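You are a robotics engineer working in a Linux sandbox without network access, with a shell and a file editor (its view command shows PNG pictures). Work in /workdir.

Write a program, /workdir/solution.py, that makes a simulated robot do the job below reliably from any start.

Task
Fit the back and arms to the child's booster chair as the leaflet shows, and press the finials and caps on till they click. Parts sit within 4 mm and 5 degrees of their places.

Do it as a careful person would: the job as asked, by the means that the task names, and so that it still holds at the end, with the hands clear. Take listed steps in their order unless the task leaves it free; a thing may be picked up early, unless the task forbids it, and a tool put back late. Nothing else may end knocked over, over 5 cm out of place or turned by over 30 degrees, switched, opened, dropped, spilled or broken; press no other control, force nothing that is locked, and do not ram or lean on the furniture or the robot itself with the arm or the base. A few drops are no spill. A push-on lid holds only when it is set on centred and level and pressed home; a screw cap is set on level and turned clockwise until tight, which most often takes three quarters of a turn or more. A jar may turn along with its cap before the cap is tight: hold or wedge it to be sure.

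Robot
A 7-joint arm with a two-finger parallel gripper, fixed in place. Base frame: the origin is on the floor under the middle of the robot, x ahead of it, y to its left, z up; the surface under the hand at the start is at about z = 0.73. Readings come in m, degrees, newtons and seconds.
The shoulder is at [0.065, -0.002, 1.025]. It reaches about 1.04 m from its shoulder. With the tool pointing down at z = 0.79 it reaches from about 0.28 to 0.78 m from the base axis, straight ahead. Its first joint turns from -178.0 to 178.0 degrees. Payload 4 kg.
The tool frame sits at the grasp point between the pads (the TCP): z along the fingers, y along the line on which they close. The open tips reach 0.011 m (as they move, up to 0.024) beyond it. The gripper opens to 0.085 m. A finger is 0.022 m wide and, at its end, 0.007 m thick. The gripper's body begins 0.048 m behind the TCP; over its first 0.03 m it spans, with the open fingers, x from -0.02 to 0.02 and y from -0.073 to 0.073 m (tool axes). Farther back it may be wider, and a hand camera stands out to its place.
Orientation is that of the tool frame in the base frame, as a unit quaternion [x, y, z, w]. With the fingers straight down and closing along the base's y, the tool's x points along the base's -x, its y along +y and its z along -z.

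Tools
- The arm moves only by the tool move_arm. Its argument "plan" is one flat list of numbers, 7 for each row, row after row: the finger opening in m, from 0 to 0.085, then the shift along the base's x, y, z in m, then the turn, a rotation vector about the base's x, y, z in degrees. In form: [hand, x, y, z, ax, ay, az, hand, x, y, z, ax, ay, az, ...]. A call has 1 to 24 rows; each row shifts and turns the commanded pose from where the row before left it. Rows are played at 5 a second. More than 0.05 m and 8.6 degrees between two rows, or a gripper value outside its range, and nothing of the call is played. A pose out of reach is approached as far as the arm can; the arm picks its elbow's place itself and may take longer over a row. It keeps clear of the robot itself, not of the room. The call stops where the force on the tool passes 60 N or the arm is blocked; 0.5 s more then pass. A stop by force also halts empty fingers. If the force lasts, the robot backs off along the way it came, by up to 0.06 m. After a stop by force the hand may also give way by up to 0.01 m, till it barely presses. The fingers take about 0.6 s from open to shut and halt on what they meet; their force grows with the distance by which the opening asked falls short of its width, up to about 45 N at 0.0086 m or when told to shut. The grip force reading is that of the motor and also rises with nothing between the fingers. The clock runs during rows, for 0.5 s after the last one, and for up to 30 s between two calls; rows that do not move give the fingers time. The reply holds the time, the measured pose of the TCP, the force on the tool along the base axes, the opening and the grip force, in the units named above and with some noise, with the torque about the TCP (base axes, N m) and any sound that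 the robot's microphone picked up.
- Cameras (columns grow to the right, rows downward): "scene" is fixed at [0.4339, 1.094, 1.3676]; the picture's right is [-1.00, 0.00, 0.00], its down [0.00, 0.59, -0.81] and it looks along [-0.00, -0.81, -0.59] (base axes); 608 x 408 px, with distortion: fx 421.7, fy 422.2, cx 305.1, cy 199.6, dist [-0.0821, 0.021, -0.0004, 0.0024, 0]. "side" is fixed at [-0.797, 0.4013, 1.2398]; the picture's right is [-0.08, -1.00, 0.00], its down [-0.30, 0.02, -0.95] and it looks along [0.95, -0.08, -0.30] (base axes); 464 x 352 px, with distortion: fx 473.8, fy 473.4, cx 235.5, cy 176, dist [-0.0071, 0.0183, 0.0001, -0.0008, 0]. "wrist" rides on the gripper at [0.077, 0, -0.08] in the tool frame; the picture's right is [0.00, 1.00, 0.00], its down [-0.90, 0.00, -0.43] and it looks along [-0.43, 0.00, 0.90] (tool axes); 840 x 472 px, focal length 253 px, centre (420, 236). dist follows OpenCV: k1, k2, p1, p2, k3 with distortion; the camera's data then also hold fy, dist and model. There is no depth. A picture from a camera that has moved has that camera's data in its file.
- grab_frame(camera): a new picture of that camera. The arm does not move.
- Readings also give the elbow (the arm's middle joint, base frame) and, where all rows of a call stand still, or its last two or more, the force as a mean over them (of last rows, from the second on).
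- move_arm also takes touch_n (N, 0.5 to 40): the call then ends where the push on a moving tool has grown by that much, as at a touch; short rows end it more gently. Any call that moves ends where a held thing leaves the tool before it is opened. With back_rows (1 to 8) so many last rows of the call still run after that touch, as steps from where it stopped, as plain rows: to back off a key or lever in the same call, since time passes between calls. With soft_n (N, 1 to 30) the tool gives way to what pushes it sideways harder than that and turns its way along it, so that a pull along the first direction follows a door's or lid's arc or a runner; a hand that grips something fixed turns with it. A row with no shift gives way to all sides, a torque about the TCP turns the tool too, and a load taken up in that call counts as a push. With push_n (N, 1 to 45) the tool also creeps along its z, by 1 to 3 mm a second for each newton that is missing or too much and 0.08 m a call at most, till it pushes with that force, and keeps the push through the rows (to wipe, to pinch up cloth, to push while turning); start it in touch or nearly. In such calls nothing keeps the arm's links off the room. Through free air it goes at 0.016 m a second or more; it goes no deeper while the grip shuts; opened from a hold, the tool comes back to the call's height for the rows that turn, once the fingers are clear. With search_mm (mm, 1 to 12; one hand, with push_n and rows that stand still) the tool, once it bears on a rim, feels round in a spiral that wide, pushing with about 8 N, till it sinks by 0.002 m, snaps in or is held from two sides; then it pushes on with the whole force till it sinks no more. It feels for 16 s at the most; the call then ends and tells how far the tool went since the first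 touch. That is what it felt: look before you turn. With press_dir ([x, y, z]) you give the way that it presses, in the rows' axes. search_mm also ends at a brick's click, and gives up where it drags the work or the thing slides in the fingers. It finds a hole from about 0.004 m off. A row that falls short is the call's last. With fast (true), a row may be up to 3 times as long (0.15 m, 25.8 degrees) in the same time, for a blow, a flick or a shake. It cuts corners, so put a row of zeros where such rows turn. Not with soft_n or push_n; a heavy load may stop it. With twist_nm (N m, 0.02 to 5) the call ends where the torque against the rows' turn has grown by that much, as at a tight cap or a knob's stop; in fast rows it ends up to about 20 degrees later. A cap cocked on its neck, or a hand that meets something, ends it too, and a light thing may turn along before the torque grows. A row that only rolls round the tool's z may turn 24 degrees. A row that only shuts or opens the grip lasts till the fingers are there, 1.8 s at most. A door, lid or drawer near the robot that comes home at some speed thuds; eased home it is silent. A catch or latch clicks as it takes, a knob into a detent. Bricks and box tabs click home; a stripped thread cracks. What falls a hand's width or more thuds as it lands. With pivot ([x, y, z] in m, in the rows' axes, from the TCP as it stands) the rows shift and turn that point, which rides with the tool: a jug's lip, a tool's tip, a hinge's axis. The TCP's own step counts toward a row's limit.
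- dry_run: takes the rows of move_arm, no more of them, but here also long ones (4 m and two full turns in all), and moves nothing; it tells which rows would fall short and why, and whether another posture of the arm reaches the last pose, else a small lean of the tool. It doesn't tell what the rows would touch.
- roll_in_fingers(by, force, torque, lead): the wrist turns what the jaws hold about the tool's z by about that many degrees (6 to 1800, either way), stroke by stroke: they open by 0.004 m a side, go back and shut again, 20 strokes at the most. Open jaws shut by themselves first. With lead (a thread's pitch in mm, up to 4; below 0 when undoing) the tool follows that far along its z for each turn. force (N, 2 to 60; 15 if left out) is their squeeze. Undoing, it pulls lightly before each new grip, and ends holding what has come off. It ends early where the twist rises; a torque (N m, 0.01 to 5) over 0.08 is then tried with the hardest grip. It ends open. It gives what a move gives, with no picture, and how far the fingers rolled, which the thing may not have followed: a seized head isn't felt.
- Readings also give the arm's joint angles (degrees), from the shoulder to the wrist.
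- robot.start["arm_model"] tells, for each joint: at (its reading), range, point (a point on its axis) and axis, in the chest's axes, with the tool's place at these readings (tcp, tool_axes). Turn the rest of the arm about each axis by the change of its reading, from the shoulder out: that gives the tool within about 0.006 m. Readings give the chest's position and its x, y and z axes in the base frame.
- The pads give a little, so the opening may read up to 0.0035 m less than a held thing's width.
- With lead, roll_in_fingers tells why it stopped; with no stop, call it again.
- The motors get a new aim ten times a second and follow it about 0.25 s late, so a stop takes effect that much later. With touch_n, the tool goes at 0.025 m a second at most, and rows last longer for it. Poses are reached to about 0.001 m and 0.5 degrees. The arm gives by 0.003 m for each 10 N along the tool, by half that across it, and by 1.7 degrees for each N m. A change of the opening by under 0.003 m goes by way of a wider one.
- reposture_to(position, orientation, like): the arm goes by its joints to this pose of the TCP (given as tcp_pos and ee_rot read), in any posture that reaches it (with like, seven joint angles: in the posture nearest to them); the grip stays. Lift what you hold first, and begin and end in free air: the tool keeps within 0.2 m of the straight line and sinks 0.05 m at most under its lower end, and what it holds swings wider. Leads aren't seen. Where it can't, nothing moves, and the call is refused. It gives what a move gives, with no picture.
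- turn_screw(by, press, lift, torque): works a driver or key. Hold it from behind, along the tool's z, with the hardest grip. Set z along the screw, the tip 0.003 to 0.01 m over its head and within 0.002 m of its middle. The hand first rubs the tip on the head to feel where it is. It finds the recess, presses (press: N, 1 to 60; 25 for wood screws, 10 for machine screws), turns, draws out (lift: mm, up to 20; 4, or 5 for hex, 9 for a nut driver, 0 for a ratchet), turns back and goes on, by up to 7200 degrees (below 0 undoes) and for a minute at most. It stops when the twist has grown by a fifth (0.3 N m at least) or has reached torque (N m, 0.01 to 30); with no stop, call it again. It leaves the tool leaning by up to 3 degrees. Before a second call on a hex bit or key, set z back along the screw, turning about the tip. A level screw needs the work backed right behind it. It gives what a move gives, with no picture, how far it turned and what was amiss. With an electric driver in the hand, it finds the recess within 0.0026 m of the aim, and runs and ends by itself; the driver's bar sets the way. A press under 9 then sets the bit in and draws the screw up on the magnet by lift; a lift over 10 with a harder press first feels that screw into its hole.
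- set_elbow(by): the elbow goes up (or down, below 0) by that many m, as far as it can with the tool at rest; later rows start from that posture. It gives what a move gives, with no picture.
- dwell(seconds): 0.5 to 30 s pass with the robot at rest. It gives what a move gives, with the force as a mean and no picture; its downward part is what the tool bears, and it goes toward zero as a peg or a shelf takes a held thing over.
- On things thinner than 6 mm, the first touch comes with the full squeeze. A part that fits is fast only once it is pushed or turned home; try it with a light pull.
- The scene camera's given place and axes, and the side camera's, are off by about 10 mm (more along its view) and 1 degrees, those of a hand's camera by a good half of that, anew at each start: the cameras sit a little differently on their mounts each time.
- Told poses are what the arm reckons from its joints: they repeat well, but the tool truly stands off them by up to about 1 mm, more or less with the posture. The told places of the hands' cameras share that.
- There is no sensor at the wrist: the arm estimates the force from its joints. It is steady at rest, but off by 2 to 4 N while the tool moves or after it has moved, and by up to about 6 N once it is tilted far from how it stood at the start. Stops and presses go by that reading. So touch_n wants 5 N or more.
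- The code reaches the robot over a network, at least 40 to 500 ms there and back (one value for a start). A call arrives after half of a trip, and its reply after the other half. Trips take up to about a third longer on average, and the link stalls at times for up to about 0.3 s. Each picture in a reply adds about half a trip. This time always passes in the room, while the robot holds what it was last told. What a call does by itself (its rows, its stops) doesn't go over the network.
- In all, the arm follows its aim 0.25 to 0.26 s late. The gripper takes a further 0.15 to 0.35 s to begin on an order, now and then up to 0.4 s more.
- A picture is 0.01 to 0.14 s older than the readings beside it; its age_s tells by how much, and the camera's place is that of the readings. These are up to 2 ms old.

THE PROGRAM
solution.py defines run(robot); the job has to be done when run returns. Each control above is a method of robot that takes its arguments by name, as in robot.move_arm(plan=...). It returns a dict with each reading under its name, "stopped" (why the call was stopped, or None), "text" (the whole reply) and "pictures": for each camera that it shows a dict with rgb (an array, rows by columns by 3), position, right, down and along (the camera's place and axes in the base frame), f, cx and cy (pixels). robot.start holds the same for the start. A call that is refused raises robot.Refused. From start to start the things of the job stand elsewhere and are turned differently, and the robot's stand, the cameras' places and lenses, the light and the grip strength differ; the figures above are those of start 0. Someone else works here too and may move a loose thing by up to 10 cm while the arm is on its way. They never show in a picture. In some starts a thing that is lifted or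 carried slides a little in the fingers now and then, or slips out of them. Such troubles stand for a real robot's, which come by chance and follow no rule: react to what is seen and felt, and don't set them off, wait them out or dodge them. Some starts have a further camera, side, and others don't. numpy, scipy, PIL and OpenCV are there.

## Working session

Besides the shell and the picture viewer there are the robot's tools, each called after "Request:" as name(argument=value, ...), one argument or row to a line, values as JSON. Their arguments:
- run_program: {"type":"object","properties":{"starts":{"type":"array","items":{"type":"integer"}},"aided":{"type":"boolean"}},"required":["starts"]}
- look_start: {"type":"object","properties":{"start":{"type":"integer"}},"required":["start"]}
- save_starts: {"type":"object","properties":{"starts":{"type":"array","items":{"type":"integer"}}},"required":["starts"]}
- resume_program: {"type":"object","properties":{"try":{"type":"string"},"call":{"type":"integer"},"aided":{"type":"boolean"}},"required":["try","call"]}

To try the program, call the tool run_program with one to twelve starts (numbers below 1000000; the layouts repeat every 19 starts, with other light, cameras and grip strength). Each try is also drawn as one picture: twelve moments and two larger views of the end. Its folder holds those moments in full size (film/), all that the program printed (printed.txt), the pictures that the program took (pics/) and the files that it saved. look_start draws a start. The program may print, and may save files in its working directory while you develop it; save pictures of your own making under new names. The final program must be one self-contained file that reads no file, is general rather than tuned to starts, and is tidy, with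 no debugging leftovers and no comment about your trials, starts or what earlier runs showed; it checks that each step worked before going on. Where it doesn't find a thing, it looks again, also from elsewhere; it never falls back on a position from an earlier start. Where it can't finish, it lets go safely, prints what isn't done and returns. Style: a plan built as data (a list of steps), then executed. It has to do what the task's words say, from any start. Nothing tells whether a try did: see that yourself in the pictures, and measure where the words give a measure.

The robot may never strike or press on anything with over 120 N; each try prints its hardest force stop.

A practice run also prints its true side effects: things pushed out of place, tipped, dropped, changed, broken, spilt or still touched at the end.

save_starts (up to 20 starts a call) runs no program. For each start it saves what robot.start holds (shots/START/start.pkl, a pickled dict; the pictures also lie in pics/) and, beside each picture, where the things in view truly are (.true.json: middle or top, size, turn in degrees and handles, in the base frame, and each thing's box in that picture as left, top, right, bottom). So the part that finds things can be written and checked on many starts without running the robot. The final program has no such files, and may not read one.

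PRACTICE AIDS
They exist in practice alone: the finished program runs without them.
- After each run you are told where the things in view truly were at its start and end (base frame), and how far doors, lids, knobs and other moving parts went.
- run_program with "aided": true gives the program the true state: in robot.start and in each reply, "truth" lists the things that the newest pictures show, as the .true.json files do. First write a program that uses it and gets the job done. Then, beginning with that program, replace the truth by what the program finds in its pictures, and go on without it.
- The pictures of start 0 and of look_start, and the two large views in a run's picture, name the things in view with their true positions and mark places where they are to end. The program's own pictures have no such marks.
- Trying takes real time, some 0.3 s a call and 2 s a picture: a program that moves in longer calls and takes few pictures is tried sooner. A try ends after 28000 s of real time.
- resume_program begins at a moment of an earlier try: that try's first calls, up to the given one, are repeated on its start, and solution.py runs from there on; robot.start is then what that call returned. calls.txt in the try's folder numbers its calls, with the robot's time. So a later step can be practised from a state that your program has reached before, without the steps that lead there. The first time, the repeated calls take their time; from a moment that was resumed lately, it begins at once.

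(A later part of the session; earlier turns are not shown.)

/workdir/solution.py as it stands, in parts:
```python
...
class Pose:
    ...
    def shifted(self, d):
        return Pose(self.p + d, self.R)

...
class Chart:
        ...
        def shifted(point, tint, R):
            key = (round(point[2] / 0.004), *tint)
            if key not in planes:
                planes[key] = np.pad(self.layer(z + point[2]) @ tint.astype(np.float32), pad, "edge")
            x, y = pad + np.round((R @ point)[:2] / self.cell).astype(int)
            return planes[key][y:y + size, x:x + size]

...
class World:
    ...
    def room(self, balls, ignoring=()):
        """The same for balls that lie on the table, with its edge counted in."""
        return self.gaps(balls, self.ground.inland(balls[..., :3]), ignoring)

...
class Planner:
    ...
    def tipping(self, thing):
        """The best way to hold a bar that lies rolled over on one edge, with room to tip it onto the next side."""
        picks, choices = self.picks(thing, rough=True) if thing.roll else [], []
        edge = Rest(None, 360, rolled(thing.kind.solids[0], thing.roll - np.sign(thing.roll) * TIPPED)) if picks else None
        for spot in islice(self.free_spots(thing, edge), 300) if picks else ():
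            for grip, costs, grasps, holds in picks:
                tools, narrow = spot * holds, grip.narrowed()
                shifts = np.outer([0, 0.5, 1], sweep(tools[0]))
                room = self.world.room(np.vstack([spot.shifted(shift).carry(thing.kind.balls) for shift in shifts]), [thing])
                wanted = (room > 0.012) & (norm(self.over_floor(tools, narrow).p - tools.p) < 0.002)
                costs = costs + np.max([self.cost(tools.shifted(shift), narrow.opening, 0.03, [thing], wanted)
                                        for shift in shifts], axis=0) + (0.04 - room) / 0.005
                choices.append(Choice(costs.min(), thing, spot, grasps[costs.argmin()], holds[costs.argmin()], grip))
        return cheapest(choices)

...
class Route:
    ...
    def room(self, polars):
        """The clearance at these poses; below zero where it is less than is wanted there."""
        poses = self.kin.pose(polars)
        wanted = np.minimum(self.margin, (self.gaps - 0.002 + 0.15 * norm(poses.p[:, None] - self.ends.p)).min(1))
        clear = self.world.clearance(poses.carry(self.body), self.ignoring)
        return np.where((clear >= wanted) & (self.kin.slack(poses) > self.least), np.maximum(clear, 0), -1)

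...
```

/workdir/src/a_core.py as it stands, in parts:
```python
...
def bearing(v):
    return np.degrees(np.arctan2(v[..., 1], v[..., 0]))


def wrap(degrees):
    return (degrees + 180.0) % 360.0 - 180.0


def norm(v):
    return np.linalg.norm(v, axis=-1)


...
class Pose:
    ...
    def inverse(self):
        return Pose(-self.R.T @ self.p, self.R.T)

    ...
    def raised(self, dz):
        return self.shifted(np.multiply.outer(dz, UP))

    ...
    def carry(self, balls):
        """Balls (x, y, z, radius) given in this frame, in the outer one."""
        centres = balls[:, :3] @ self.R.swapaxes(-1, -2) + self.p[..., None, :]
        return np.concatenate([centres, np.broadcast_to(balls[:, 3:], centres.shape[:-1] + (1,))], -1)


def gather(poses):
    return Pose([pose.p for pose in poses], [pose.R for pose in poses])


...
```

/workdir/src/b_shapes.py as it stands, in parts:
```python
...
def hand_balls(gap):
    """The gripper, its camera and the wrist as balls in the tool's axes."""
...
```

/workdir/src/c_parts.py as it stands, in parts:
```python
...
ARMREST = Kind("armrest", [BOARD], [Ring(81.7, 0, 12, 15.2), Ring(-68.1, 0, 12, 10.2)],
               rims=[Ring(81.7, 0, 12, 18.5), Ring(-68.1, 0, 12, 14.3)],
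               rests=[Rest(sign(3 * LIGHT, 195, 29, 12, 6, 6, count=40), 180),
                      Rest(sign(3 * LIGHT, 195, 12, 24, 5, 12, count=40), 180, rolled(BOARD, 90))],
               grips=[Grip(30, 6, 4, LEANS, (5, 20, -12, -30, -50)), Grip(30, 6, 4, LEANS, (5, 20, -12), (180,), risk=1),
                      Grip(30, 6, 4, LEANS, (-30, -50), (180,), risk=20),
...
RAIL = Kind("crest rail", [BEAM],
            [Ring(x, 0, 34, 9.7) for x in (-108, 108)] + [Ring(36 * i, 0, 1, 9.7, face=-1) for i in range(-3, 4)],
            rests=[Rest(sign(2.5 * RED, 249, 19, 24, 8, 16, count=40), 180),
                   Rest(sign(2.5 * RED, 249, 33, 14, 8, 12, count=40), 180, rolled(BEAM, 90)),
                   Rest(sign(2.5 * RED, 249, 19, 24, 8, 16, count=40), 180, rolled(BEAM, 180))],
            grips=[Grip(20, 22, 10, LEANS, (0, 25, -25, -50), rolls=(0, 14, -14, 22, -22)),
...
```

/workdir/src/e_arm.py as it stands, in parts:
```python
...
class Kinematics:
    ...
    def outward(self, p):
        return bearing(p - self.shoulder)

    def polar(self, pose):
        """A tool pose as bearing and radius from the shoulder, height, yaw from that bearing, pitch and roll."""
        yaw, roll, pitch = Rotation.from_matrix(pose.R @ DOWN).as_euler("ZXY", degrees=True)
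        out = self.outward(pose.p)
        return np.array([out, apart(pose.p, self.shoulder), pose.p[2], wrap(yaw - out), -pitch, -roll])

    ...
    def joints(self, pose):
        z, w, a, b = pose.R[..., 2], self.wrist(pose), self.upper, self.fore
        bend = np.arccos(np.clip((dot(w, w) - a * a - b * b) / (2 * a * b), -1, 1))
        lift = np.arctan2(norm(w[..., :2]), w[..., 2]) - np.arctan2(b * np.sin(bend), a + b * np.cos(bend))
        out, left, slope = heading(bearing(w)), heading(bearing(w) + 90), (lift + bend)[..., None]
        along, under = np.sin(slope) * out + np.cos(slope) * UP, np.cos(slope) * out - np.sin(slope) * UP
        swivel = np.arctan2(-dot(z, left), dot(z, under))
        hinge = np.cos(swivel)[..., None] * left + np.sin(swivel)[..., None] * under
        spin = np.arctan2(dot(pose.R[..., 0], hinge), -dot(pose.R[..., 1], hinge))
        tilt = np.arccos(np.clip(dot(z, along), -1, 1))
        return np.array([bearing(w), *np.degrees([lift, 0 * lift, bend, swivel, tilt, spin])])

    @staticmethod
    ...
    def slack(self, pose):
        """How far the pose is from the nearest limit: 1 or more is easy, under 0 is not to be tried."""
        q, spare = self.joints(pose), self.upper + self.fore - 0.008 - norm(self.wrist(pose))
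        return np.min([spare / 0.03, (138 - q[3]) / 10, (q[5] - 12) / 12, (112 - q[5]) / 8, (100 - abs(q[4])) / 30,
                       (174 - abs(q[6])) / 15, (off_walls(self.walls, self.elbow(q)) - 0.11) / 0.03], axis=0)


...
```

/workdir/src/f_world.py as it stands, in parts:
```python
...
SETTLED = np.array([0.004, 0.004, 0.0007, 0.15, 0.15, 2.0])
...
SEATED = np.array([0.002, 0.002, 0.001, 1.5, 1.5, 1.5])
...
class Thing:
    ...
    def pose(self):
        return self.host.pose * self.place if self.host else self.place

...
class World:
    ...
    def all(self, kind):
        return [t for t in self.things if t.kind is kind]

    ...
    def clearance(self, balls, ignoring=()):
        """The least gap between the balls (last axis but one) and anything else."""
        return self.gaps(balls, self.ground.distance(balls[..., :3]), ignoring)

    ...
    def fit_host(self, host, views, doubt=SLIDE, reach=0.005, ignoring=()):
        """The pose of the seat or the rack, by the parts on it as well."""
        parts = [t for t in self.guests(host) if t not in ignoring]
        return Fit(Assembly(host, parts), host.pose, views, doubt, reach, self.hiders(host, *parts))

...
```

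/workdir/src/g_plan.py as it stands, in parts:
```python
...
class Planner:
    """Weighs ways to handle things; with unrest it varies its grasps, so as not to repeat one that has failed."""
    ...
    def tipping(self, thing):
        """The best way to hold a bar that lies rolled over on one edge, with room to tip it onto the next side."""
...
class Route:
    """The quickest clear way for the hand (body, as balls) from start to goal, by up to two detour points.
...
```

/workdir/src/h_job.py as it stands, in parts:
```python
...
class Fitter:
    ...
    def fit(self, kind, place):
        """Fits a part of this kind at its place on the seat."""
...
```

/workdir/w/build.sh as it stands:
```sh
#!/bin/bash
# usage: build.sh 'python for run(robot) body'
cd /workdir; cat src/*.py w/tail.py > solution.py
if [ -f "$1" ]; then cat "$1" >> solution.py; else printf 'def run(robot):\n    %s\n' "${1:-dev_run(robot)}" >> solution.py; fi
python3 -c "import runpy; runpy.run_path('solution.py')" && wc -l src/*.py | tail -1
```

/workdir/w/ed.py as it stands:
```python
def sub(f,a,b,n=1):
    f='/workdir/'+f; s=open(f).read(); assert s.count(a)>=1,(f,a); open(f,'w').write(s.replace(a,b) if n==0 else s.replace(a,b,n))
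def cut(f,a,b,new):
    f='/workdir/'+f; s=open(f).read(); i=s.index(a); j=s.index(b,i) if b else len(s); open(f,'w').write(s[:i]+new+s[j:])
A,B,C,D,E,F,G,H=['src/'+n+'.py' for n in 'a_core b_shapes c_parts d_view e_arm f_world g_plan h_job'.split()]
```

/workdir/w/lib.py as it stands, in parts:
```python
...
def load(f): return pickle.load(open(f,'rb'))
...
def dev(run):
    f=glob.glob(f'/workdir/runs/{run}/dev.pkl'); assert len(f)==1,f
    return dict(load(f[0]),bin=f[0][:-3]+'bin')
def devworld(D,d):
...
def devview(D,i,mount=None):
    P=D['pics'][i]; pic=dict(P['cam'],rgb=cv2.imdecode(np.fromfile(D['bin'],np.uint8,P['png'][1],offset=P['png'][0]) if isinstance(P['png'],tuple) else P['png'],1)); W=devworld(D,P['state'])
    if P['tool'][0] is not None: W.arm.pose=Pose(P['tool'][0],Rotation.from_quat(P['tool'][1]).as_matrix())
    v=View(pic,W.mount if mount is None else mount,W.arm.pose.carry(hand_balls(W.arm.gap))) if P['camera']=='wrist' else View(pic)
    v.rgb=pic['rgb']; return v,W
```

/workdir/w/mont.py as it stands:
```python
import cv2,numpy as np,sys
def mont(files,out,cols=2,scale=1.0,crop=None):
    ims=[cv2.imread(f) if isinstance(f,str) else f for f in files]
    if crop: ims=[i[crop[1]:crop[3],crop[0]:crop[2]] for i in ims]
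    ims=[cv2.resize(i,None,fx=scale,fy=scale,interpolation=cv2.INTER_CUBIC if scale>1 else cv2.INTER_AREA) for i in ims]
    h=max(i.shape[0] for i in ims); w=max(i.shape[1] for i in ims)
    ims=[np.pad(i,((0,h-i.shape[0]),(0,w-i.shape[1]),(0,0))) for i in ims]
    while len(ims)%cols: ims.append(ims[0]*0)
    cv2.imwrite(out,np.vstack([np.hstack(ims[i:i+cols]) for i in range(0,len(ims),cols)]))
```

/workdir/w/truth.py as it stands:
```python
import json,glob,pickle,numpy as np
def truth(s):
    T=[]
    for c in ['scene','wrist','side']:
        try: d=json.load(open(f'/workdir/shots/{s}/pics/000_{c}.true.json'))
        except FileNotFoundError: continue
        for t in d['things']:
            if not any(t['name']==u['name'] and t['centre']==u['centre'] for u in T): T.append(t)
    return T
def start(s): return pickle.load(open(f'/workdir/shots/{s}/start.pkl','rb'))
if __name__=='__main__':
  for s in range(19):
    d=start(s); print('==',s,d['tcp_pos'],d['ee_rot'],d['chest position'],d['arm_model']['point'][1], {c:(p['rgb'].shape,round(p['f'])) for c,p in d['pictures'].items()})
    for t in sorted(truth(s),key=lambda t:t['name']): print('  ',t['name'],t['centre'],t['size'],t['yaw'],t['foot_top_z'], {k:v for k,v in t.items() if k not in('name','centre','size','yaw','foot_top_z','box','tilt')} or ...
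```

View /workdir/w/a.png

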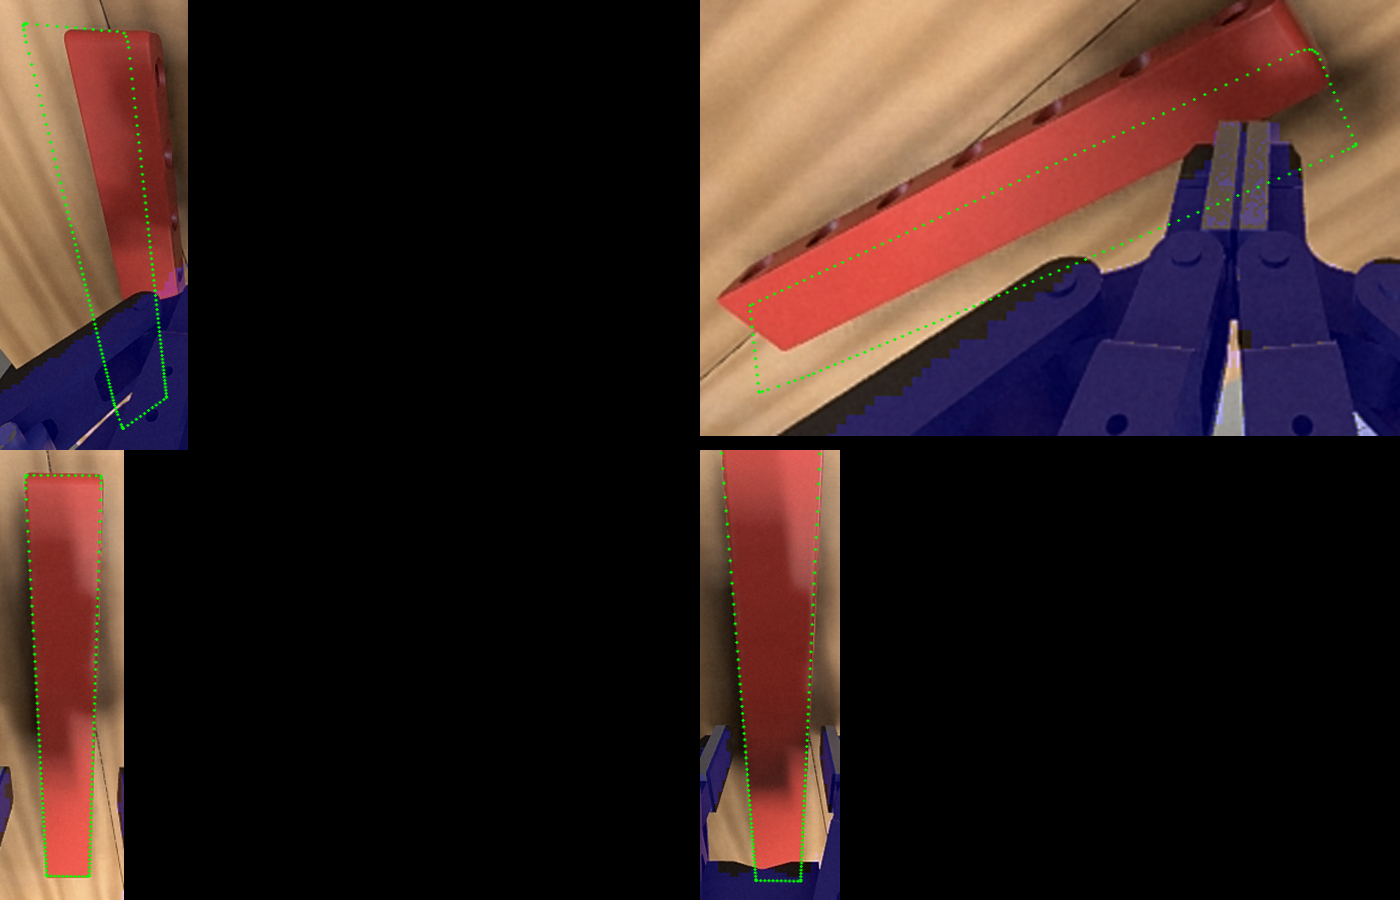

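```bash
cd /workdir/w; sed -n 63,82p ../runs/061_start264/dev.txt | cut -c1-200; cat > t2.py <<'E'
from lib import *
out=[]
for run in sorted(glob.glob('/workdir/runs/051_start*'))[:9:2]:
    D=dev(run.split('/')[-1])
    for j,P in enumerate(D['pics']):
        if j<9 or j%3 or P['camera']!='wrist': continue
        v,W=devview(D,j)
        for t in W.things:
            if t.kind in (RAIL,ARMREST) and t.host is not W.arm:
                f=W.fit(t,[v],SEATED if t.host else None,0.004); out.append([j,t.kind is RAIL,f.count,f.support,f.ends,*(f.pose(t.kind.middle)-t.middle)*1000])
        f=W.fit_host(W.seat,[v],SETTLED); out.append([j,2,f.count,f.support,f.ends,*(f.pose.p-W.seat.pose.p)*1000])
np.save(sys.argv[1],np.array(out))
E
(SRC=/workdir/w/src_old14 python t2.py old.npy &  python t2.py new.npy; wait); python - <<'E'
import numpy as np
a,b=np.load('old.npy'),np.load('new.npy')
for k in (0,1,2):
    m=(a[:,1]==k)&(a[:,2]>30); ch=m&(a[:,2]!=b[:,2])
    print(k,m.sum(),'changed',ch.sum(),'sup',a[ch,3].mean().round(3),b[ch,3].mean().round(3),'ends',a[ch,4].mean().round(3),b[ch,4].mean().round(3),'move',np.linalg.norm(a[ch,5:],axis=1).mean().round(2),np.linalg.norm(b[ch,5:],axis=1).mean().round(2), 'worst', (b[ch,3]-a[ch,3]).min(initial=0).round(2))
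E
```

```text
[ 44  99.9] == tip (state 4) crest rail
[ 44  99.9] == take (state 5) cost 10.5 crest rail 2 None
[ 45 123.5]   set_ 0 {'by': 0.15} [0.5584 0.8217] [ 43 -83   0   0] F [-0.4, -0.9, 0.2] T [0.28, 0.17, 0.14] gap 0.0 elb 33 out of reach, approached as far as the arm can: row 1
[ 46 127.6]   move 16  [0.6454 0.8193] [49 31  0  2] F [-1.3, -0.8, -2.1] T [0.18, -0.22, -0.02] gap 47.6 elb -42
[ 47 127.6] PIC 17 wrist
[ 47 127.6]     fit crest rail 1 sup 0.44 ends 0.18 n 138 [ 0.9  0.   0.2 -0.   0.  -0. ] lean 92.0
[ 47 127.6]     fit crest rail 1 sup 0.44 ends 0.18 n 138 [ 0.1  0.  -0.  -0.   0.  -0. ] lean 92.0
[ 48 129.3]   move 1  [0.6454 0.8171] [49 31  0  2] F [-1.6, 0.8, 1.1] T [-0.16, -0.11, 0.05] gap 47.6 elb -42
[ 49 132.4]   move 11 {'touch_n': 9.0} [0.6453 0.7661] [49 31  0  2] F [-0.8, 0.3, -0.2] T [0.14, -0.06, 0.23] gap 47.6 elb -43
[ 50 132.4] PIC 18 wrist
[ 50 132.4]     fit crest rail 1 sup 0.40 ends 0.00 n 124 [ 0.  -0.  -0.1  0.  -0.   0. ] lean 92.0
[ 50 132.4]     fit crest rail 1 sup 0.39 ends 0.02 n 113 [ 2.  0.  0. -0.  0. -0.] lean 92.0
[ 51 135.2]   move 1  [0.6453 0.7666] [49 31  0  2] F [-1.7, -0.1, -0.2] T [0.14, -0.09, 0.03] gap 34.0 elb -43
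[ 52 136.6]   move 3  [0.6455 0.8068] [49 31  0  2] F [-0.4, -0.6, -1.1] T [0.16, 0.02, -0.02] gap 34.0 elb -42
[ 52 136.6] !!  tip there is no clear way
[ 52 136.6] Traceback (most recent call last):
  File "solution.py", line 2418, in run
    ok = job.tip(t) or job.rearrange(t, w.seat.pose * first_place(RAIL))
         ~~~~~~~^^^
  File "solution.py", line 2364, in g
0 253 changed 0 sup nan nan ends nan nan move nan nan worst 0.0
1 120 changed 47 sup 0.946 0.948 ends 0.697 0.828 move 0.77 0.77 worst -0.07
2 181 changed 18 sup 0.637 0.633 ends 0.623 0.62 move 1.3 1.33 worst -0.04<stdin>:5: RuntimeWarning: Mean of empty slice.
numpy/_core/_methods.py:144: RuntimeWarning: invalid value encountered in scalar divide
  ret = ret.dtype.type(ret / rcount)
```

```bash
cd /workdir/w; cat > t3.py <<'E'
from lib import *
D=dev('061_start264'); W=devworld(D,D['states'][4]); K=W.kin; P=Planner(W,K); t=W.all(RAIL)[0]
print(t.roll, t.middle, [ (u['name'],u['centre'],u['tilt']) for u in D['pics'][18]['truth'] if 'rail' in u['name']])
c=P.tipping(t); print(c.cost, c.target(RAIL.middle), 'grasp',c.grasp.p, 'hold',c.hold.p)
tool=t.pose*c.grasp; goal=c.target*c.hold
print(np.round(K.polar(tool),3), np.round(K.polar(goal),3), K.slack(tool.raised(.04)), K.slack(goal.raised(.03)))
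body=np.vstack([hand_balls(0.034), c.hold.inverse().carry(RAIL.balls)])
print(W.clearance(gather([tool.raised(.04),goal.raised(.03)]).carry(body),[t]))
try: r=Route(W,K,tool.raised(.04),goal.raised(.03),body,[t]); print(len(r.rows))
except NoWay as e: print(e)
E
python t3.py; cat ../runs/061_start264/printed.txt | tail -12
```

```text
90 [0.48851962 0.48415445 0.73980638] [('red crest rail', [0.488, 0.483, 0.74], 90)]
10.486225571850454 [0.51530455 0.39850026 0.74852945] grasp [0.       0.026193 0.01735 ] hold [0.       0.026193 0.01735 ]
[48.551  0.646  0.766 30.836  0.074  2.02 ] [  42.884    0.595    0.765 -151.698   -0.     -51.   ] 2.6920888688393525 1.0232280474582922
[0.03802341 0.03196143]
there is no clear way
0 True roll 90 true 90 [0.488 0.483 0.74 ] e1 t90 99.9
CRASH NoWay('there is no clear way')
```

View /workdir/runs/061_start264/film.png

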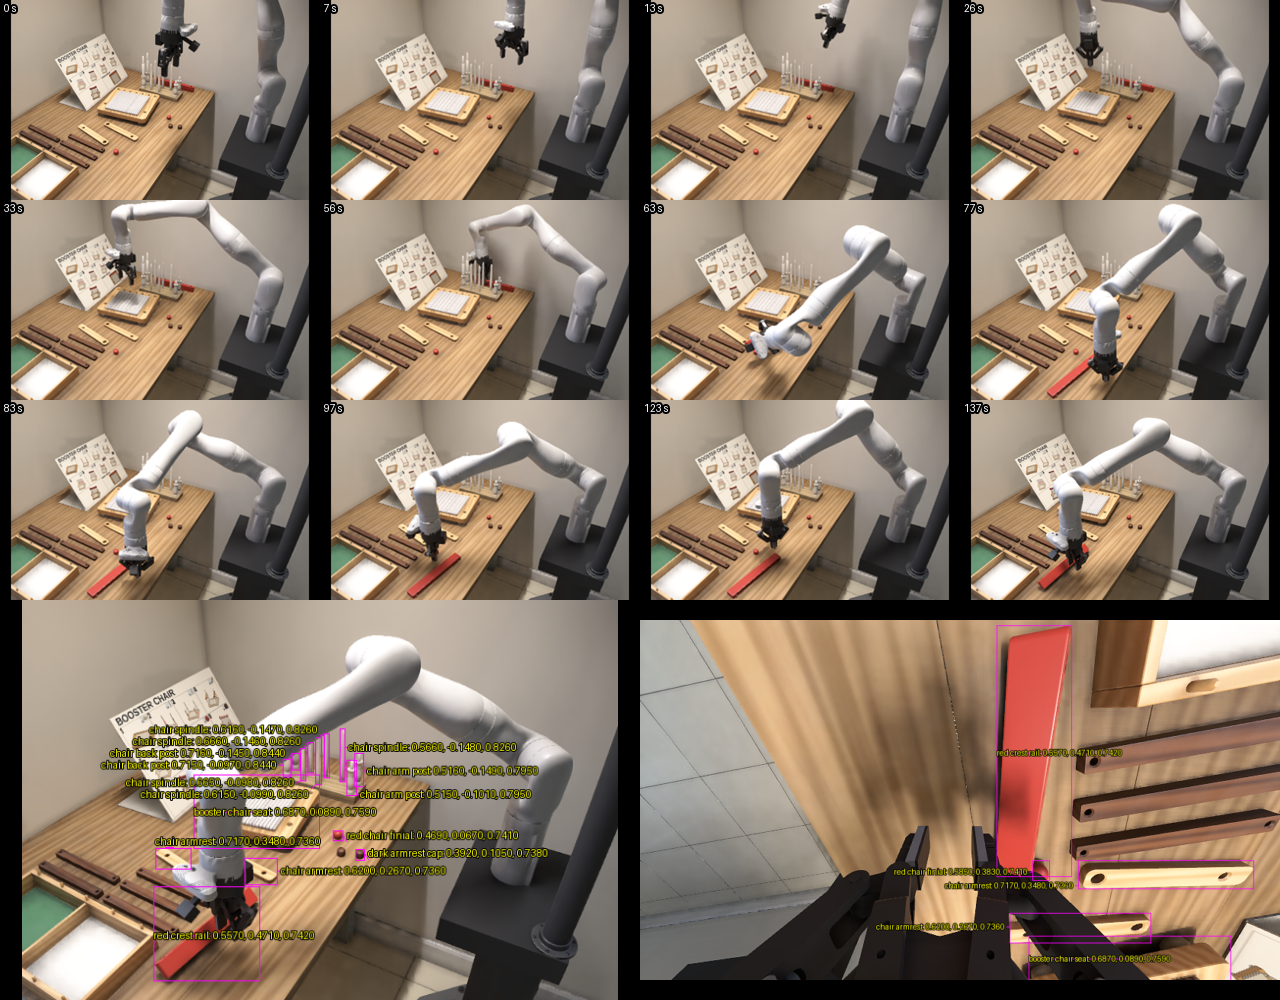

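```bash
cd /workdir/w; cat >> t3.py <<'E'
g=K.polar(goal.raised(.03))
for s in np.linspace(0,1,6):
    p=K.pose(g*[1,1,1,1,s,s]+[0,0,0.05*(1-s),0,0,0]); print(round(s,1),np.round(K.joints(p)),round(float(K.slack(p)),2))
E
python t3.py | tail -6
```

```text
0.0 [  43.   49.    0.   69.   -0.   62. -152.] 1.49
0.2 [  48.   47.    0.   76.   12.   53. -163.] 0.72
0.4 [  53.   47.    0.   82.   27.   48. -179.] -0.34
0.6 [ 58.  49.   0.  86.  43.  46. 162.] 0.77
0.8 [ 63.  52.   0.  89.  58.  49. 145.] 1.39
1.0 [ 67.  57.   0.  90.  69.  56. 131.] 1.02
```

```bash
cd /workdir/w; python - <<'E'
from ed import *
sub(E,"""        return np.array([bearing(w), *np.degrees([lift, 0 * lift, bend, swivel, tilt, spin])])
""","""        yaw = wrap(bearing(pose.R[..., 1]) + 90 - self.outward(pose.p))
        return np.array([bearing(w), *np.degrees([lift, 0 * lift, bend, swivel, tilt]), yaw + wrap(np.degrees(spin) - yaw)])
""")
E
python t3.py | tail -11; cd ..; awk 'length>124{print FILENAME": "FNR": "length}' src/*.py
```

```text
90 [0.48851962 0.48415445 0.73980638] [('red crest rail', [0.488, 0.483, 0.74], 90)]
10.986949503286517 [0.51530455 0.39850026 0.74852945] grasp [0.       0.026193 0.01735 ] hold [0.       0.026193 0.01735 ]
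[  48.551    0.646    0.766 -149.164   -0.074   -2.02 ] [42.884  0.595  0.765 28.302 -0.    51.   ] 1.545664554146712 1.0232280474582922
[0.03802341 0.03196143]
26
0.0 [43. 49.  0. 69. -0. 62. 28.] 3.33
0.2 [48. 47.  0. 76. 12. 53. 17.] 2.94
0.4 [53. 47.  0. 82. 27. 48.  1.] 2.45
0.6 [ 58.  49.   0.  86.  43.  46. -18.] 1.89
0.8 [ 63.  52.   0.  89.  58.  49. -35.] 1.39
1.0 [ 67.  57.   0.  90.  69.  56. -49.] 1.02
src/g_plan.py: 159: 125
```

```bash
cd /workdir/w; python - <<'E'
from ed import *
sub(G,"""                room = self.world.room(np.vstack([spot.shifted(shift).carry(thing.kind.balls) for shift in shifts]), [thing])
""","""                room = self.world.room(spot.shifted(shifts).carry(thing.kind.balls).reshape(-1, 4), [thing])
""")
E
python t3.py | sed -n 2p; cd ..; w/build.sh 'dev_run(robot,drops=0.5,kinds=(RAIL,ARMREST,CAP,FINIAL))'; tail -3 solution.py
```

```text
10.986949503286517 [0.51530455 0.39850026 0.74852945] grasp [0.       0.026193 0.01735 ] hold [0.       0.026193 0.01735 ]
  2273 total
    finally: dump()
def run(robot):
    dev_run(robot,drops=0.5,kinds=(RAIL,ARMREST,CAP,FINIAL))
```

Request:
run_program(
  starts=[268,269,270,271,272,273,274,275],
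  aided=true,
)

```text
start 268: the program ran to its end; ended at 1078 s after 604 calls; force stops 0; side effects: none; picture: runs/062_start268/film.png
truly, at the start (base frame, m): booster chair seat middle [0.34, 0.482, 0.759], turned -45.0 degrees; chair back post middle [0.574, 0.41, 0.844], turned -44.0 degrees; chair back post middle [0.54, 0.443, 0.844], turned -44.0 degrees; chair arm post middle [0.435, 0.266, 0.795], turned -44.0 degrees; chair arm post middle [0.401, 0.3, 0.795], turned -44.0 degrees; chair spindle middle [0.539, 0.374, 0.826], turned -44.0 degrees; chair spindle middle [0.505, 0.407, 0.826], turned -44.0 degrees; chair spindle middle [0.505, 0.338, 0.826], turned -44.0 degrees; chair spindle middle [0.47, 0.371, 0.826], turned -44.0 degrees; chair spindle middle [0.47, 0.302, 0.826], turned -44.0 degrees; chair armrest middle [0.325, 0.713, 0.736], turned -52.0 degrees; chair armrest middle [0.255, 0.757, 0.736], turned -47.0 degrees; red crest rail middle [0.596, 0.294, 0.747], turned 59.0 degrees; red chair finial middle [0.192, 0.58, 0.741], turned 86.0 degrees; red chair finial middle [0.277, 0.279, 0.741], turned -107.0 degrees; dark armrest cap middle [0.434, 0.638, 0.738], turned -125.0 degrees
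truly, at the end (base frame, m): booster chair seat middle [0.289, 0.472, 0.759], turned -54.0 degrees; chair back post middle [0.427, 0.439, 0.864], turned -41.0 degrees; chair back post middle [0.299, 0.613, 0.864], turned -23.0 degrees; chair arm post middle [0.178, 0.525, 0.815], turned -9.0 degrees; chair arm post middle [0.306, 0.351, 0.815], turned -66.0 degrees; chair spindle middle [0.405, 0.468, 0.846], turned 26.0 degrees; chair spindle middle [0.321, 0.585, 0.846], turned 25.0 degrees; chair spindle middle [0.342, 0.555, 0.846], turned 25.0 degrees; chair spindle middle [0.384, 0.497, 0.846], turned 2.0 degrees; chair spindle middle [0.363, 0.526, 0.846], turned -20.0 degrees; chair armrest middle [0.233, 0.565, 0.857], turned -54.0 degrees; chair armrest middle [0.36, 0.39, 0.857], turned -54.0 degrees; red crest rail middle [0.363, 0.526, 0.942], turned -54.0 degrees; red chair finial middle [0.427, 0.439, 0.971], turned 135.0 degrees; red chair finial middle [0.299, 0.613, 0.971], turned -9.0 degrees; dark armrest cap middle [0.319, 0.361, 0.872], turned -172.0 degrees
Trying to fit the armrest at 108 mm: forced drop.
Trying to fit the crest rail at 0 mm: forced drop.
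Trying to fit the cap at -108 mm: the cap is not between the fingers.
Trying to fit the cap at 108 mm: forced drop.
Trying to fit the cap at 108 mm: no cap was found.
Trying to fit the cap at 108 mm: no cap was found.
Trying to fit the cap at 108 mm: the seat was not found.
GAVE UP at step 18 1078.4

start 269: the program ran to its end; ended at 1171 s after 714 calls; force stops 0; side effects: none; picture: runs/062_start269/film.png
truly, at the start (base frame, m): booster chair seat middle [0.488, 0.411, 0.759], turned -46.0 degrees; chair back post middle [0.673, 0.278, 0.844], turned -48.0 degrees; chair back post middle [0.641, 0.314, 0.844], turned -48.0 degrees; chair arm post middle [0.525, 0.144, 0.795], turned -48.0 degrees; chair arm post middle [0.492, 0.18, 0.795], turned -48.0 degrees; chair spindle middle [0.636, 0.245, 0.826], turned -48.0 degrees; chair spindle middle [0.604, 0.28, 0.826], turned -48.0 degrees; chair spindle middle [0.599, 0.211, 0.826], turned -48.0 degrees; chair spindle middle [0.567, 0.247, 0.826], turned -48.0 degrees; chair spindle middle [0.562, 0.178, 0.826], turned -48.0 degrees; chair armrest middle [0.246, 0.519, 0.736], turned 58.0 degrees; chair armrest middle [0.407, 0.65, 0.736], turned -25.0 degrees; red crest rail middle [0.736, 0.227, 0.747], turned 57.0 degrees; red chair finial middle [0.328, 0.321, 0.741], turned 69.0 degrees; red chair finial middle [0.414, 0.25, 0.741], turned -32.0 degrees; dark armrest cap middle [0.236, 0.374, 0.738], turned 167.0 degrees
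truly, at the end (base frame, m): booster chair seat middle [0.457, 0.382, 0.759], turned -46.0 degrees; chair back post middle [0.599, 0.369, 0.864], turned -34.0 degrees; chair back post middle [0.447, 0.523, 0.864], turned -12.0 degrees; chair arm post middle [0.34, 0.418, 0.815], turned 1.0 degrees; chair arm post middle [0.492, 0.264, 0.815], turned -46.0 degrees; chair spindle middle [0.548, 0.421, 0.846], turned -91.0 degrees; chair spindle middle [0.523, 0.446, 0.846], turned -31.0 degrees; chair spindle middle [0.472, 0.498, 0.846], turned -91.0 degrees; chair spindle middle [0.498, 0.472, 0.846], turned 28.0 degrees; chair spindle middle [0.573, 0.395, 0.846], turned 29.0 degrees; chair armrest middle [0.389, 0.466, 0.857], turned -46.0 degrees; chair armrest middle [0.54, 0.312, 0.857], turned 134.0 degrees; red crest rail middle [0.523, 0.446, 0.942], turned -46.0 degrees; red chair finial middle [0.447, 0.523, 0.971], turned 39.0 degrees; red chair finial middle [0.448, 0.325, 0.799], turned -69.0 degrees; dark armrest cap middle [0.253, 0.464, 0.738], turned 166.0 degrees
Trying to fit the armrest at -108 mm: forced drop.
Trying to fit the armrest at 108 mm: forced drop.
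Trying to fit the finial at -108 mm: forced drop.
Trying to fit the finial at 108 mm: the finial does not go into its place.
Trying to fit the finial at 108 mm: the finial does not go into its place.
Trying to fit the finial at 108 mm: the finial does not go into its place.
Trying to fit the finial at 108 mm: the finial does not go into its place.
GAVE UP at step 16 1170.7

start 270: the program ran to its end; ended at 796 s after 414 calls; force stops 0; side effects: none; picture: runs/062_start270/film.png
truly, at the start (base frame, m): booster chair seat middle [0.411, 0.411, 0.759], turned -45.0 degrees; chair back post middle [0.652, 0.309, 0.844], turned -47.0 degrees; chair back post middle [0.62, 0.345, 0.844], turned -47.0 degrees; chair arm post middle [0.505, 0.174, 0.795], turned -47.0 degrees; chair arm post middle [0.473, 0.209, 0.795], turned -47.0 degrees; chair spindle middle [0.616, 0.275, 0.826], turned -47.0 degrees; chair spindle middle [0.583, 0.311, 0.826], turned -47.0 degrees; chair spindle middle [0.579, 0.241, 0.826], turned -47.0 degrees; chair spindle middle [0.546, 0.277, 0.826], turned -47.0 degrees; chair spindle middle [0.542, 0.208, 0.826], turned -47.0 degrees; chair armrest middle [0.565, 0.491, 0.736], turned -134.0 degrees; chair armrest middle [0.355, 0.65, 0.736], turned -75.0 degrees; red crest rail middle [0.667, 0.235, 0.747], turned 39.0 degrees; red chair finial middle [0.234, 0.36, 0.741], turned 40.0 degrees; red chair finial middle [0.285, 0.526, 0.741], turned -48.0 degrees; dark armrest cap middle [0.263, 0.304, 0.738], turned 91.0 degrees
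truly, at the end (base frame, m): booster chair seat middle [0.411, 0.411, 0.759], turned -45.0 degrees; chair back post middle [0.552, 0.4, 0.864], turned -34.0 degrees; chair back post middle [0.399, 0.552, 0.864], turned -16.0 degrees; chair arm post middle [0.446, 0.293, 0.815], turned -30.0 degrees; chair arm post middle [0.293, 0.446, 0.815], turned -15.0 degrees; chair spindle middle [0.501, 0.45, 0.846], turned 29.0 degrees; chair spindle middle [0.45, 0.501, 0.846], turned 30.0 degrees; chair spindle middle [0.425, 0.527, 0.846], turned -90.0 degrees; chair spindle middle [0.476, 0.476, 0.846], turned -31.0 degrees; chair spindle middle [0.527, 0.425, 0.846], turned 28.0 degrees; chair armrest middle [0.494, 0.341, 0.857], turned -45.0 degrees; chair armrest middle [0.341, 0.494, 0.857], turned -45.0 degrees; red crest rail middle [-0.016, 0.668, 0.747], turned 90.0 degrees; red chair finial middle [0.234, 0.36, 0.741], turned 40.0 degrees; red chair finial middle [0.285, 0.526, 0.741], turned -48.0 degrees; dark armrest cap middle [0.263, 0.304, 0.738], turned 91.0 degrees
Trying to fit the armrest at -108 mm: the armrest has moved along its length.
Trying to fit the crest rail at 0 mm: forced drop.
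Trying to fit the crest rail at 0 mm: the part slipped out of the fingers.
Trying to fit the crest rail at 0 mm: the part slipped out of the fingers.
Trying to fit the crest rail at 0 mm: the part slipped out of the fingers.
GAVE UP at step 14 796.2

start 271: the program ran to its end; ended at 982 s after 575 calls; force stops 0; side effects: none; picture: runs/062_start271/film.png
truly, at the start (base frame, m): booster chair seat middle [0.459, 0.592, 0.759], turned -124.0 degrees; chair back post middle [0.633, 0.449, 0.844], turned -42.0 degrees; chair back post middle [0.598, 0.481, 0.844], turned -42.0 degrees; chair arm post middle [0.5, 0.299, 0.795], turned -42.0 degrees; chair arm post middle [0.464, 0.331, 0.795], turned -42.0 degrees; chair spindle middle [0.6, 0.411, 0.826], turned -42.0 degrees; chair spindle middle [0.564, 0.443, 0.826], turned -42.0 degrees; chair spindle middle [0.567, 0.374, 0.826], turned -42.0 degrees; chair spindle middle [0.531, 0.406, 0.826], turned -42.0 degrees; chair spindle middle [0.533, 0.337, 0.826], turned -42.0 degrees; chair armrest middle [0.148, 0.675, 0.736], turned 77.0 degrees; chair armrest middle [0.305, 0.774, 0.736], turned -62.0 degrees; red crest rail middle [0.685, 0.383, 0.747], turned -144.0 degrees; red chair finial middle [0.283, 0.444, 0.741], turned -151.0 degrees; red chair finial middle [0.404, 0.297, 0.741], turned 108.0 degrees; dark armrest cap middle [0.232, 0.488, 0.738], turned -164.0 degrees
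truly, at the end (base frame, m): booster chair seat middle [0.373, 0.46, 0.759], turned -123.0 degrees; chair back post middle [0.391, 0.319, 0.864], turned -35.0 degrees; chair back post middle [0.509, 0.5, 0.864], turned -34.0 degrees; chair arm post middle [0.265, 0.402, 0.815], turned -19.0 degrees; chair arm post middle [0.384, 0.582, 0.815], turned -19.0 degrees; chair spindle middle [0.41, 0.349, 0.846], turned -168.0 degrees; chair spindle middle [0.49, 0.47, 0.846], turned -49.0 degrees; chair spindle middle [0.47, 0.44, 0.846], turned -34.0 degrees; chair spindle middle [0.43, 0.379, 0.846], turned -64.0 degrees; chair spindle middle [0.45, 0.409, 0.846], turned -33.0 degrees; chair armrest middle [0.441, 0.545, 0.857], turned -123.0 degrees; chair armrest middle [0.322, 0.365, 0.857], turned -123.0 degrees; red crest rail middle [0.45, 0.409, 0.943], turned -123.0 degrees; red chair finial middle [0.391, 0.319, 0.971], turned -172.0 degrees; red chair finial middle [0.509, 0.5, 0.971], turned 45.0 degrees; dark armrest cap middle [0.384, 0.582, 0.872], turned -168.0 degrees
Trying to fit the armrest at -108 mm: forced drop.
Trying to fit the armrest at 108 mm: forced drop.
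Trying to fit the cap at 108 mm: forced drop.
Trying to fit the cap at 108 mm: no cap was found.
Trying to fit the cap at 108 mm: no cap was found.
Trying to fit the cap at 108 mm: no cap was found.
GAVE UP at step 18 981.8

start 272: the program ran to its end; ended at 763 s after 463 calls; force stops 0; side effects: none; picture: runs/062_start272/film.png
truly, at the start (base frame, m): booster chair seat middle [0.472, 0.514, 0.759], turned -137.0 degrees; chair back post middle [0.635, 0.344, 0.844], turned -53.0 degrees; chair back post middle [0.606, 0.382, 0.844], turned -53.0 degrees; chair arm post middle [0.476, 0.223, 0.795], turned -53.0 degrees; chair arm post middle [0.447, 0.261, 0.795], turned -53.0 degrees; chair spindle middle [0.596, 0.314, 0.826], turned -53.0 degrees; chair spindle middle [0.566, 0.352, 0.826], turned -53.0 degrees; chair spindle middle [0.556, 0.284, 0.826], turned -53.0 degrees; chair spindle middle [0.527, 0.322, 0.826], turned -53.0 degrees; chair spindle middle [0.516, 0.253, 0.826], turned -53.0 degrees; chair armrest middle [0.447, 0.769, 0.736], turned -42.0 degrees; chair armrest middle [0.325, 0.73, 0.736], turned -41.0 degrees; red crest rail middle [0.661, 0.239, 0.747], turned -135.0 degrees; red chair finial middle [0.337, 0.358, 0.741], turned -47.0 degrees; red chair finial middle [0.161, 0.53, 0.741], turned 78.0 degrees; dark armrest cap middle [0.213, 0.483, 0.738], turned 17.0 degrees
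truly, at the end (base frame, m): booster chair seat middle [0.383, 0.444, 0.759], turned -136.0 degrees; chair back post middle [0.368, 0.303, 0.864], turned -32.0 degrees; chair back post middle [0.525, 0.452, 0.864], turned -32.0 degrees; chair arm post middle [0.421, 0.56, 0.815], turned -16.0 degrees; chair arm post middle [0.265, 0.411, 0.815], turned -33.0 degrees; chair spindle middle [0.42, 0.352, 0.846], turned -1.0 degrees; chair spindle middle [0.498, 0.427, 0.846], turned -61.0 degrees; chair spindle middle [0.446, 0.377, 0.846], turned -31.0 degrees; chair spindle middle [0.472, 0.402, 0.846], turned -31.0 degrees; chair spindle middle [0.394, 0.327, 0.846], turned -17.0 degrees; chair armrest middle [0.312, 0.362, 0.857], turned -136.0 degrees; chair armrest middle [0.468, 0.511, 0.857], turned -136.0 degrees; red crest rail middle [0.446, 0.377, 0.943], turned -136.0 degrees; red chair finial middle [0.368, 0.303, 0.971], turned -99.0 degrees; red chair finial middle [0.525, 0.452, 0.971], turned -178.0 degrees; dark armrest cap middle [0.265, 0.411, 0.872], turned 0.0 degrees
Trying to fit the armrest at -108 mm: forced drop.
Trying to fit the finial at -108 mm: forced drop.
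finished 762.9

start 273: the program ran to its end; ended at 923 s after 558 calls; force stops 0; side effects: none; picture: runs/062_start273/film.png
truly, at the start (base frame, m): booster chair seat middle [0.711, 0.098, 0.759], turned -91.0 degrees; chair back post middle [0.785, -0.119, 0.844], turned -74.0 degrees; chair back post middle [0.771, -0.073, 0.844], turned -74.0 degrees; chair arm post middle [0.593, -0.175, 0.795], turned -74.0 degrees; chair arm post middle [0.579, -0.129, 0.795], turned -74.0 degrees; chair spindle middle [0.737, -0.133, 0.826], turned -74.0 degrees; chair spindle middle [0.723, -0.087, 0.826], turned -74.0 degrees; chair spindle middle [0.689, -0.147, 0.826], turned -74.0 degrees; chair spindle middle [0.675, -0.101, 0.826], turned -74.0 degrees; chair spindle middle [0.641, -0.161, 0.826], turned -74.0 degrees; chair armrest middle [0.777, 0.274, 0.736], turned -82.0 degrees; chair armrest middle [0.698, 0.355, 0.736], turned -83.0 degrees; red crest rail middle [0.649, -0.241, 0.747], turned -6.0 degrees; red chair finial middle [0.546, 0.075, 0.741], turned -172.0 degrees; red chair finial middle [0.513, 0.266, 0.741], turned -114.0 degrees; dark armrest cap middle [0.495, -0.042, 0.738], turned 122.0 degrees
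truly, at the end (base frame, m): booster chair seat middle [0.639, 0.122, 0.759], turned -91.0 degrees; chair back post middle [0.728, 0.013, 0.864], turned -61.0 degrees; chair back post middle [0.733, 0.228, 0.864], turned -61.0 degrees; chair arm post middle [0.578, 0.016, 0.815], turned -59.0 degrees; chair arm post middle [0.583, 0.232, 0.815], turned -30.0 degrees; chair spindle middle [0.731, 0.157, 0.846], turned -105.0 degrees; chair spindle middle [0.729, 0.049, 0.846], turned -1.0 degrees; chair spindle middle [0.731, 0.121, 0.846], turned -45.0 degrees; chair spindle middle [0.732, 0.192, 0.846], turned 14.0 degrees; chair spindle middle [0.73, 0.085, 0.846], turned -1.0 degrees; chair armrest middle [0.651, 0.231, 0.857], turned -91.0 degrees; chair armrest middle [0.647, 0.014, 0.857], turned -91.0 degrees; red crest rail middle [0.73, 0.121, 0.943], turned 89.0 degrees; red chair finial middle [0.733, 0.228, 0.971], turned -156.0 degrees; red chair finial middle [0.638, 0.137, 0.798], turned 41.0 degrees; dark armrest cap middle [0.495, -0.042, 0.738], turned 122.0 degrees
Trying to draw the seat within reach: the seat is not where it was.
Trying to fit the armrest at -108 mm: forced drop.
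Trying to fit the finial at -108 mm: forced drop.
Trying to fit the finial at 108 mm: the seat was not found.
Trying to fit the finial at 108 mm: forced drop.
Trying to fit the finial at 108 mm: the part slipped out of the fingers.
Trying to fit the finial at 108 mm: the finial does not go into its place.
GAVE UP at step 16 922.7

start 274: the program ran to its end; ended at 1029 s after 469 calls; force stops 0; side effects: none; picture: runs/062_start274/film.png
truly, at the start (base frame, m): booster chair seat middle [0.374, 0.442, 0.759], turned -45.0 degrees; chair back post middle [0.623, 0.361, 0.844], turned -44.0 degrees; chair back post middle [0.589, 0.395, 0.844], turned -44.0 degrees; chair arm post middle [0.483, 0.218, 0.795], turned -44.0 degrees; chair arm post middle [0.449, 0.252, 0.795], turned -44.0 degrees; chair spindle middle [0.588, 0.326, 0.826], turned -44.0 degrees; chair spindle middle [0.554, 0.359, 0.826], turned -44.0 degrees; chair spindle middle [0.553, 0.29, 0.826], turned -44.0 degrees; chair spindle middle [0.519, 0.323, 0.826], turned -44.0 degrees; chair spindle middle [0.518, 0.254, 0.826], turned -44.0 degrees; chair armrest middle [0.537, 0.533, 0.736], turned -147.0 degrees; chair armrest middle [0.343, 0.746, 0.736], turned -47.0 degrees; red crest rail middle [0.611, 0.24, 0.747], turned 33.0 degrees; red chair finial middle [0.13, 0.545, 0.741], turned 91.0 degrees; red chair finial middle [0.177, 0.37, 0.741], turned 151.0 degrees; dark armrest cap middle [0.212, 0.537, 0.738], turned 18.0 degrees
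truly, at the end (base frame, m): booster chair seat middle [0.331, 0.379, 0.759], turned -49.0 degrees; chair back post middle [0.471, 0.358, 0.864], turned -37.0 degrees; chair back post middle [0.33, 0.521, 0.864], turned -16.0 degrees; chair arm post middle [0.358, 0.26, 0.815], turned -39.0 degrees; chair arm post middle [0.217, 0.423, 0.815], turned -8.0 degrees; chair spindle middle [0.401, 0.439, 0.846], turned -15.0 degrees; chair spindle middle [0.424, 0.412, 0.846], turned 30.0 degrees; chair spindle middle [0.354, 0.494, 0.846], turned -83.0 degrees; chair spindle middle [0.448, 0.385, 0.846], turned 30.0 degrees; chair spindle middle [0.377, 0.466, 0.846], turned 30.0 degrees; chair armrest middle [0.409, 0.304, 0.857], turned -49.0 degrees; chair armrest middle [0.268, 0.467, 0.857], turned 131.0 degrees; red crest rail middle [0.401, 0.439, 0.942], turned 131.0 degrees; red chair finial middle [0.249, 0.72, 0.74], turned -177.0 degrees; red chair finial middle [0.33, 0.521, 0.971], turned -47.0 degrees; dark armrest cap middle [0.212, 0.537, 0.738], turned 18.0 degrees
Trying to fit the armrest at -108 mm: forced drop.
Trying to fit the finial at -108 mm: forced drop.
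Trying to fit the finial at 108 mm: the seat was not found.
Trying to fit the finial at 108 mm: the seat was not found.
Trying to fit the finial at 108 mm: the hand met something on its way to the finial.
Trying to fit the finial at 108 mm: the hand met something on its way to the finial.
GAVE UP at step 16 1028.5

start 275: the program ran to its end; ended at 1167 s after 670 calls; force stops 0; side effects: none; picture: runs/062_start275/film.png
truly, at the start (base frame, m): booster chair seat middle [0.415, 0.397, 0.759], turned -43.0 degrees; chair back post middle [0.627, 0.268, 0.844], turned -45.0 degrees; chair back post middle [0.594, 0.302, 0.844], turned -45.0 degrees; chair arm post middle [0.485, 0.127, 0.795], turned -45.0 degrees; chair arm post middle [0.451, 0.162, 0.795], turned -45.0 degrees; chair spindle middle [0.592, 0.233, 0.826], turned -45.0 degrees; chair spindle middle [0.558, 0.267, 0.826], turned -45.0 degrees; chair spindle middle [0.556, 0.198, 0.826], turned -45.0 degrees; chair spindle middle [0.522, 0.232, 0.826], turned -45.0 degrees; chair spindle middle [0.521, 0.162, 0.826], turned -45.0 degrees; chair armrest middle [0.376, 0.621, 0.736], turned -54.0 degrees; chair armrest middle [0.238, 0.607, 0.736], turned -47.0 degrees; red crest rail middle [0.712, 0.219, 0.747], turned 41.0 degrees; red chair finial middle [0.122, 0.454, 0.741], turned 143.0 degrees; red chair finial middle [0.596, 0.463, 0.741], turned -124.0 degrees; dark armrest cap middle [0.211, 0.485, 0.738], turned 87.0 degrees
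truly, at the end (base frame, m): booster chair seat middle [0.415, 0.397, 0.759], turned -43.0 degrees; chair back post middle [0.557, 0.39, 0.864], turned -43.0 degrees; chair back post middle [0.4, 0.538, 0.864], turned -10.0 degrees; chair arm post middle [0.297, 0.429, 0.815], turned 1.0 degrees; chair arm post middle [0.455, 0.281, 0.815], turned -44.0 degrees; chair spindle middle [0.505, 0.44, 0.846], turned -89.0 degrees; chair spindle middle [0.452, 0.489, 0.846], turned 31.0 degrees; chair spindle middle [0.426, 0.513, 0.846], turned -73.0 degrees; chair spindle middle [0.478, 0.464, 0.846], turned -28.0 degrees; chair spindle middle [0.531, 0.415, 0.846], turned 47.0 degrees; chair armrest middle [0.344, 0.479, 0.857], turned -43.0 degrees; chair armrest middle [0.501, 0.331, 0.857], turned 137.0 degrees; red crest rail middle [0.478, 0.464, 0.943], turned -43.0 degrees; red chair finial middle [0.187, 0.515, 0.74], turned 1.0 degrees; red chair finial middle [0.596, 0.463, 0.741], turned -124.0 degrees; dark armrest cap middle [0.211, 0.485, 0.738], turned 87.0 degrees
Trying to fit the armrest at -108 mm: forced drop.
Trying to fit the armrest at 108 mm: forced drop.
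Trying to fit the crest rail at 0 mm: forced drop.
Trying to fit the finial at -108 mm: forced drop.
Trying to fit the finial at -108 mm: the finial does not go into its place.
Trying to fit the finial at -108 mm: the finial does not go into its place.
Trying to fit the finial at -108 mm: the finial does not go into its place.
GAVE UP at step 15 1166.6
```

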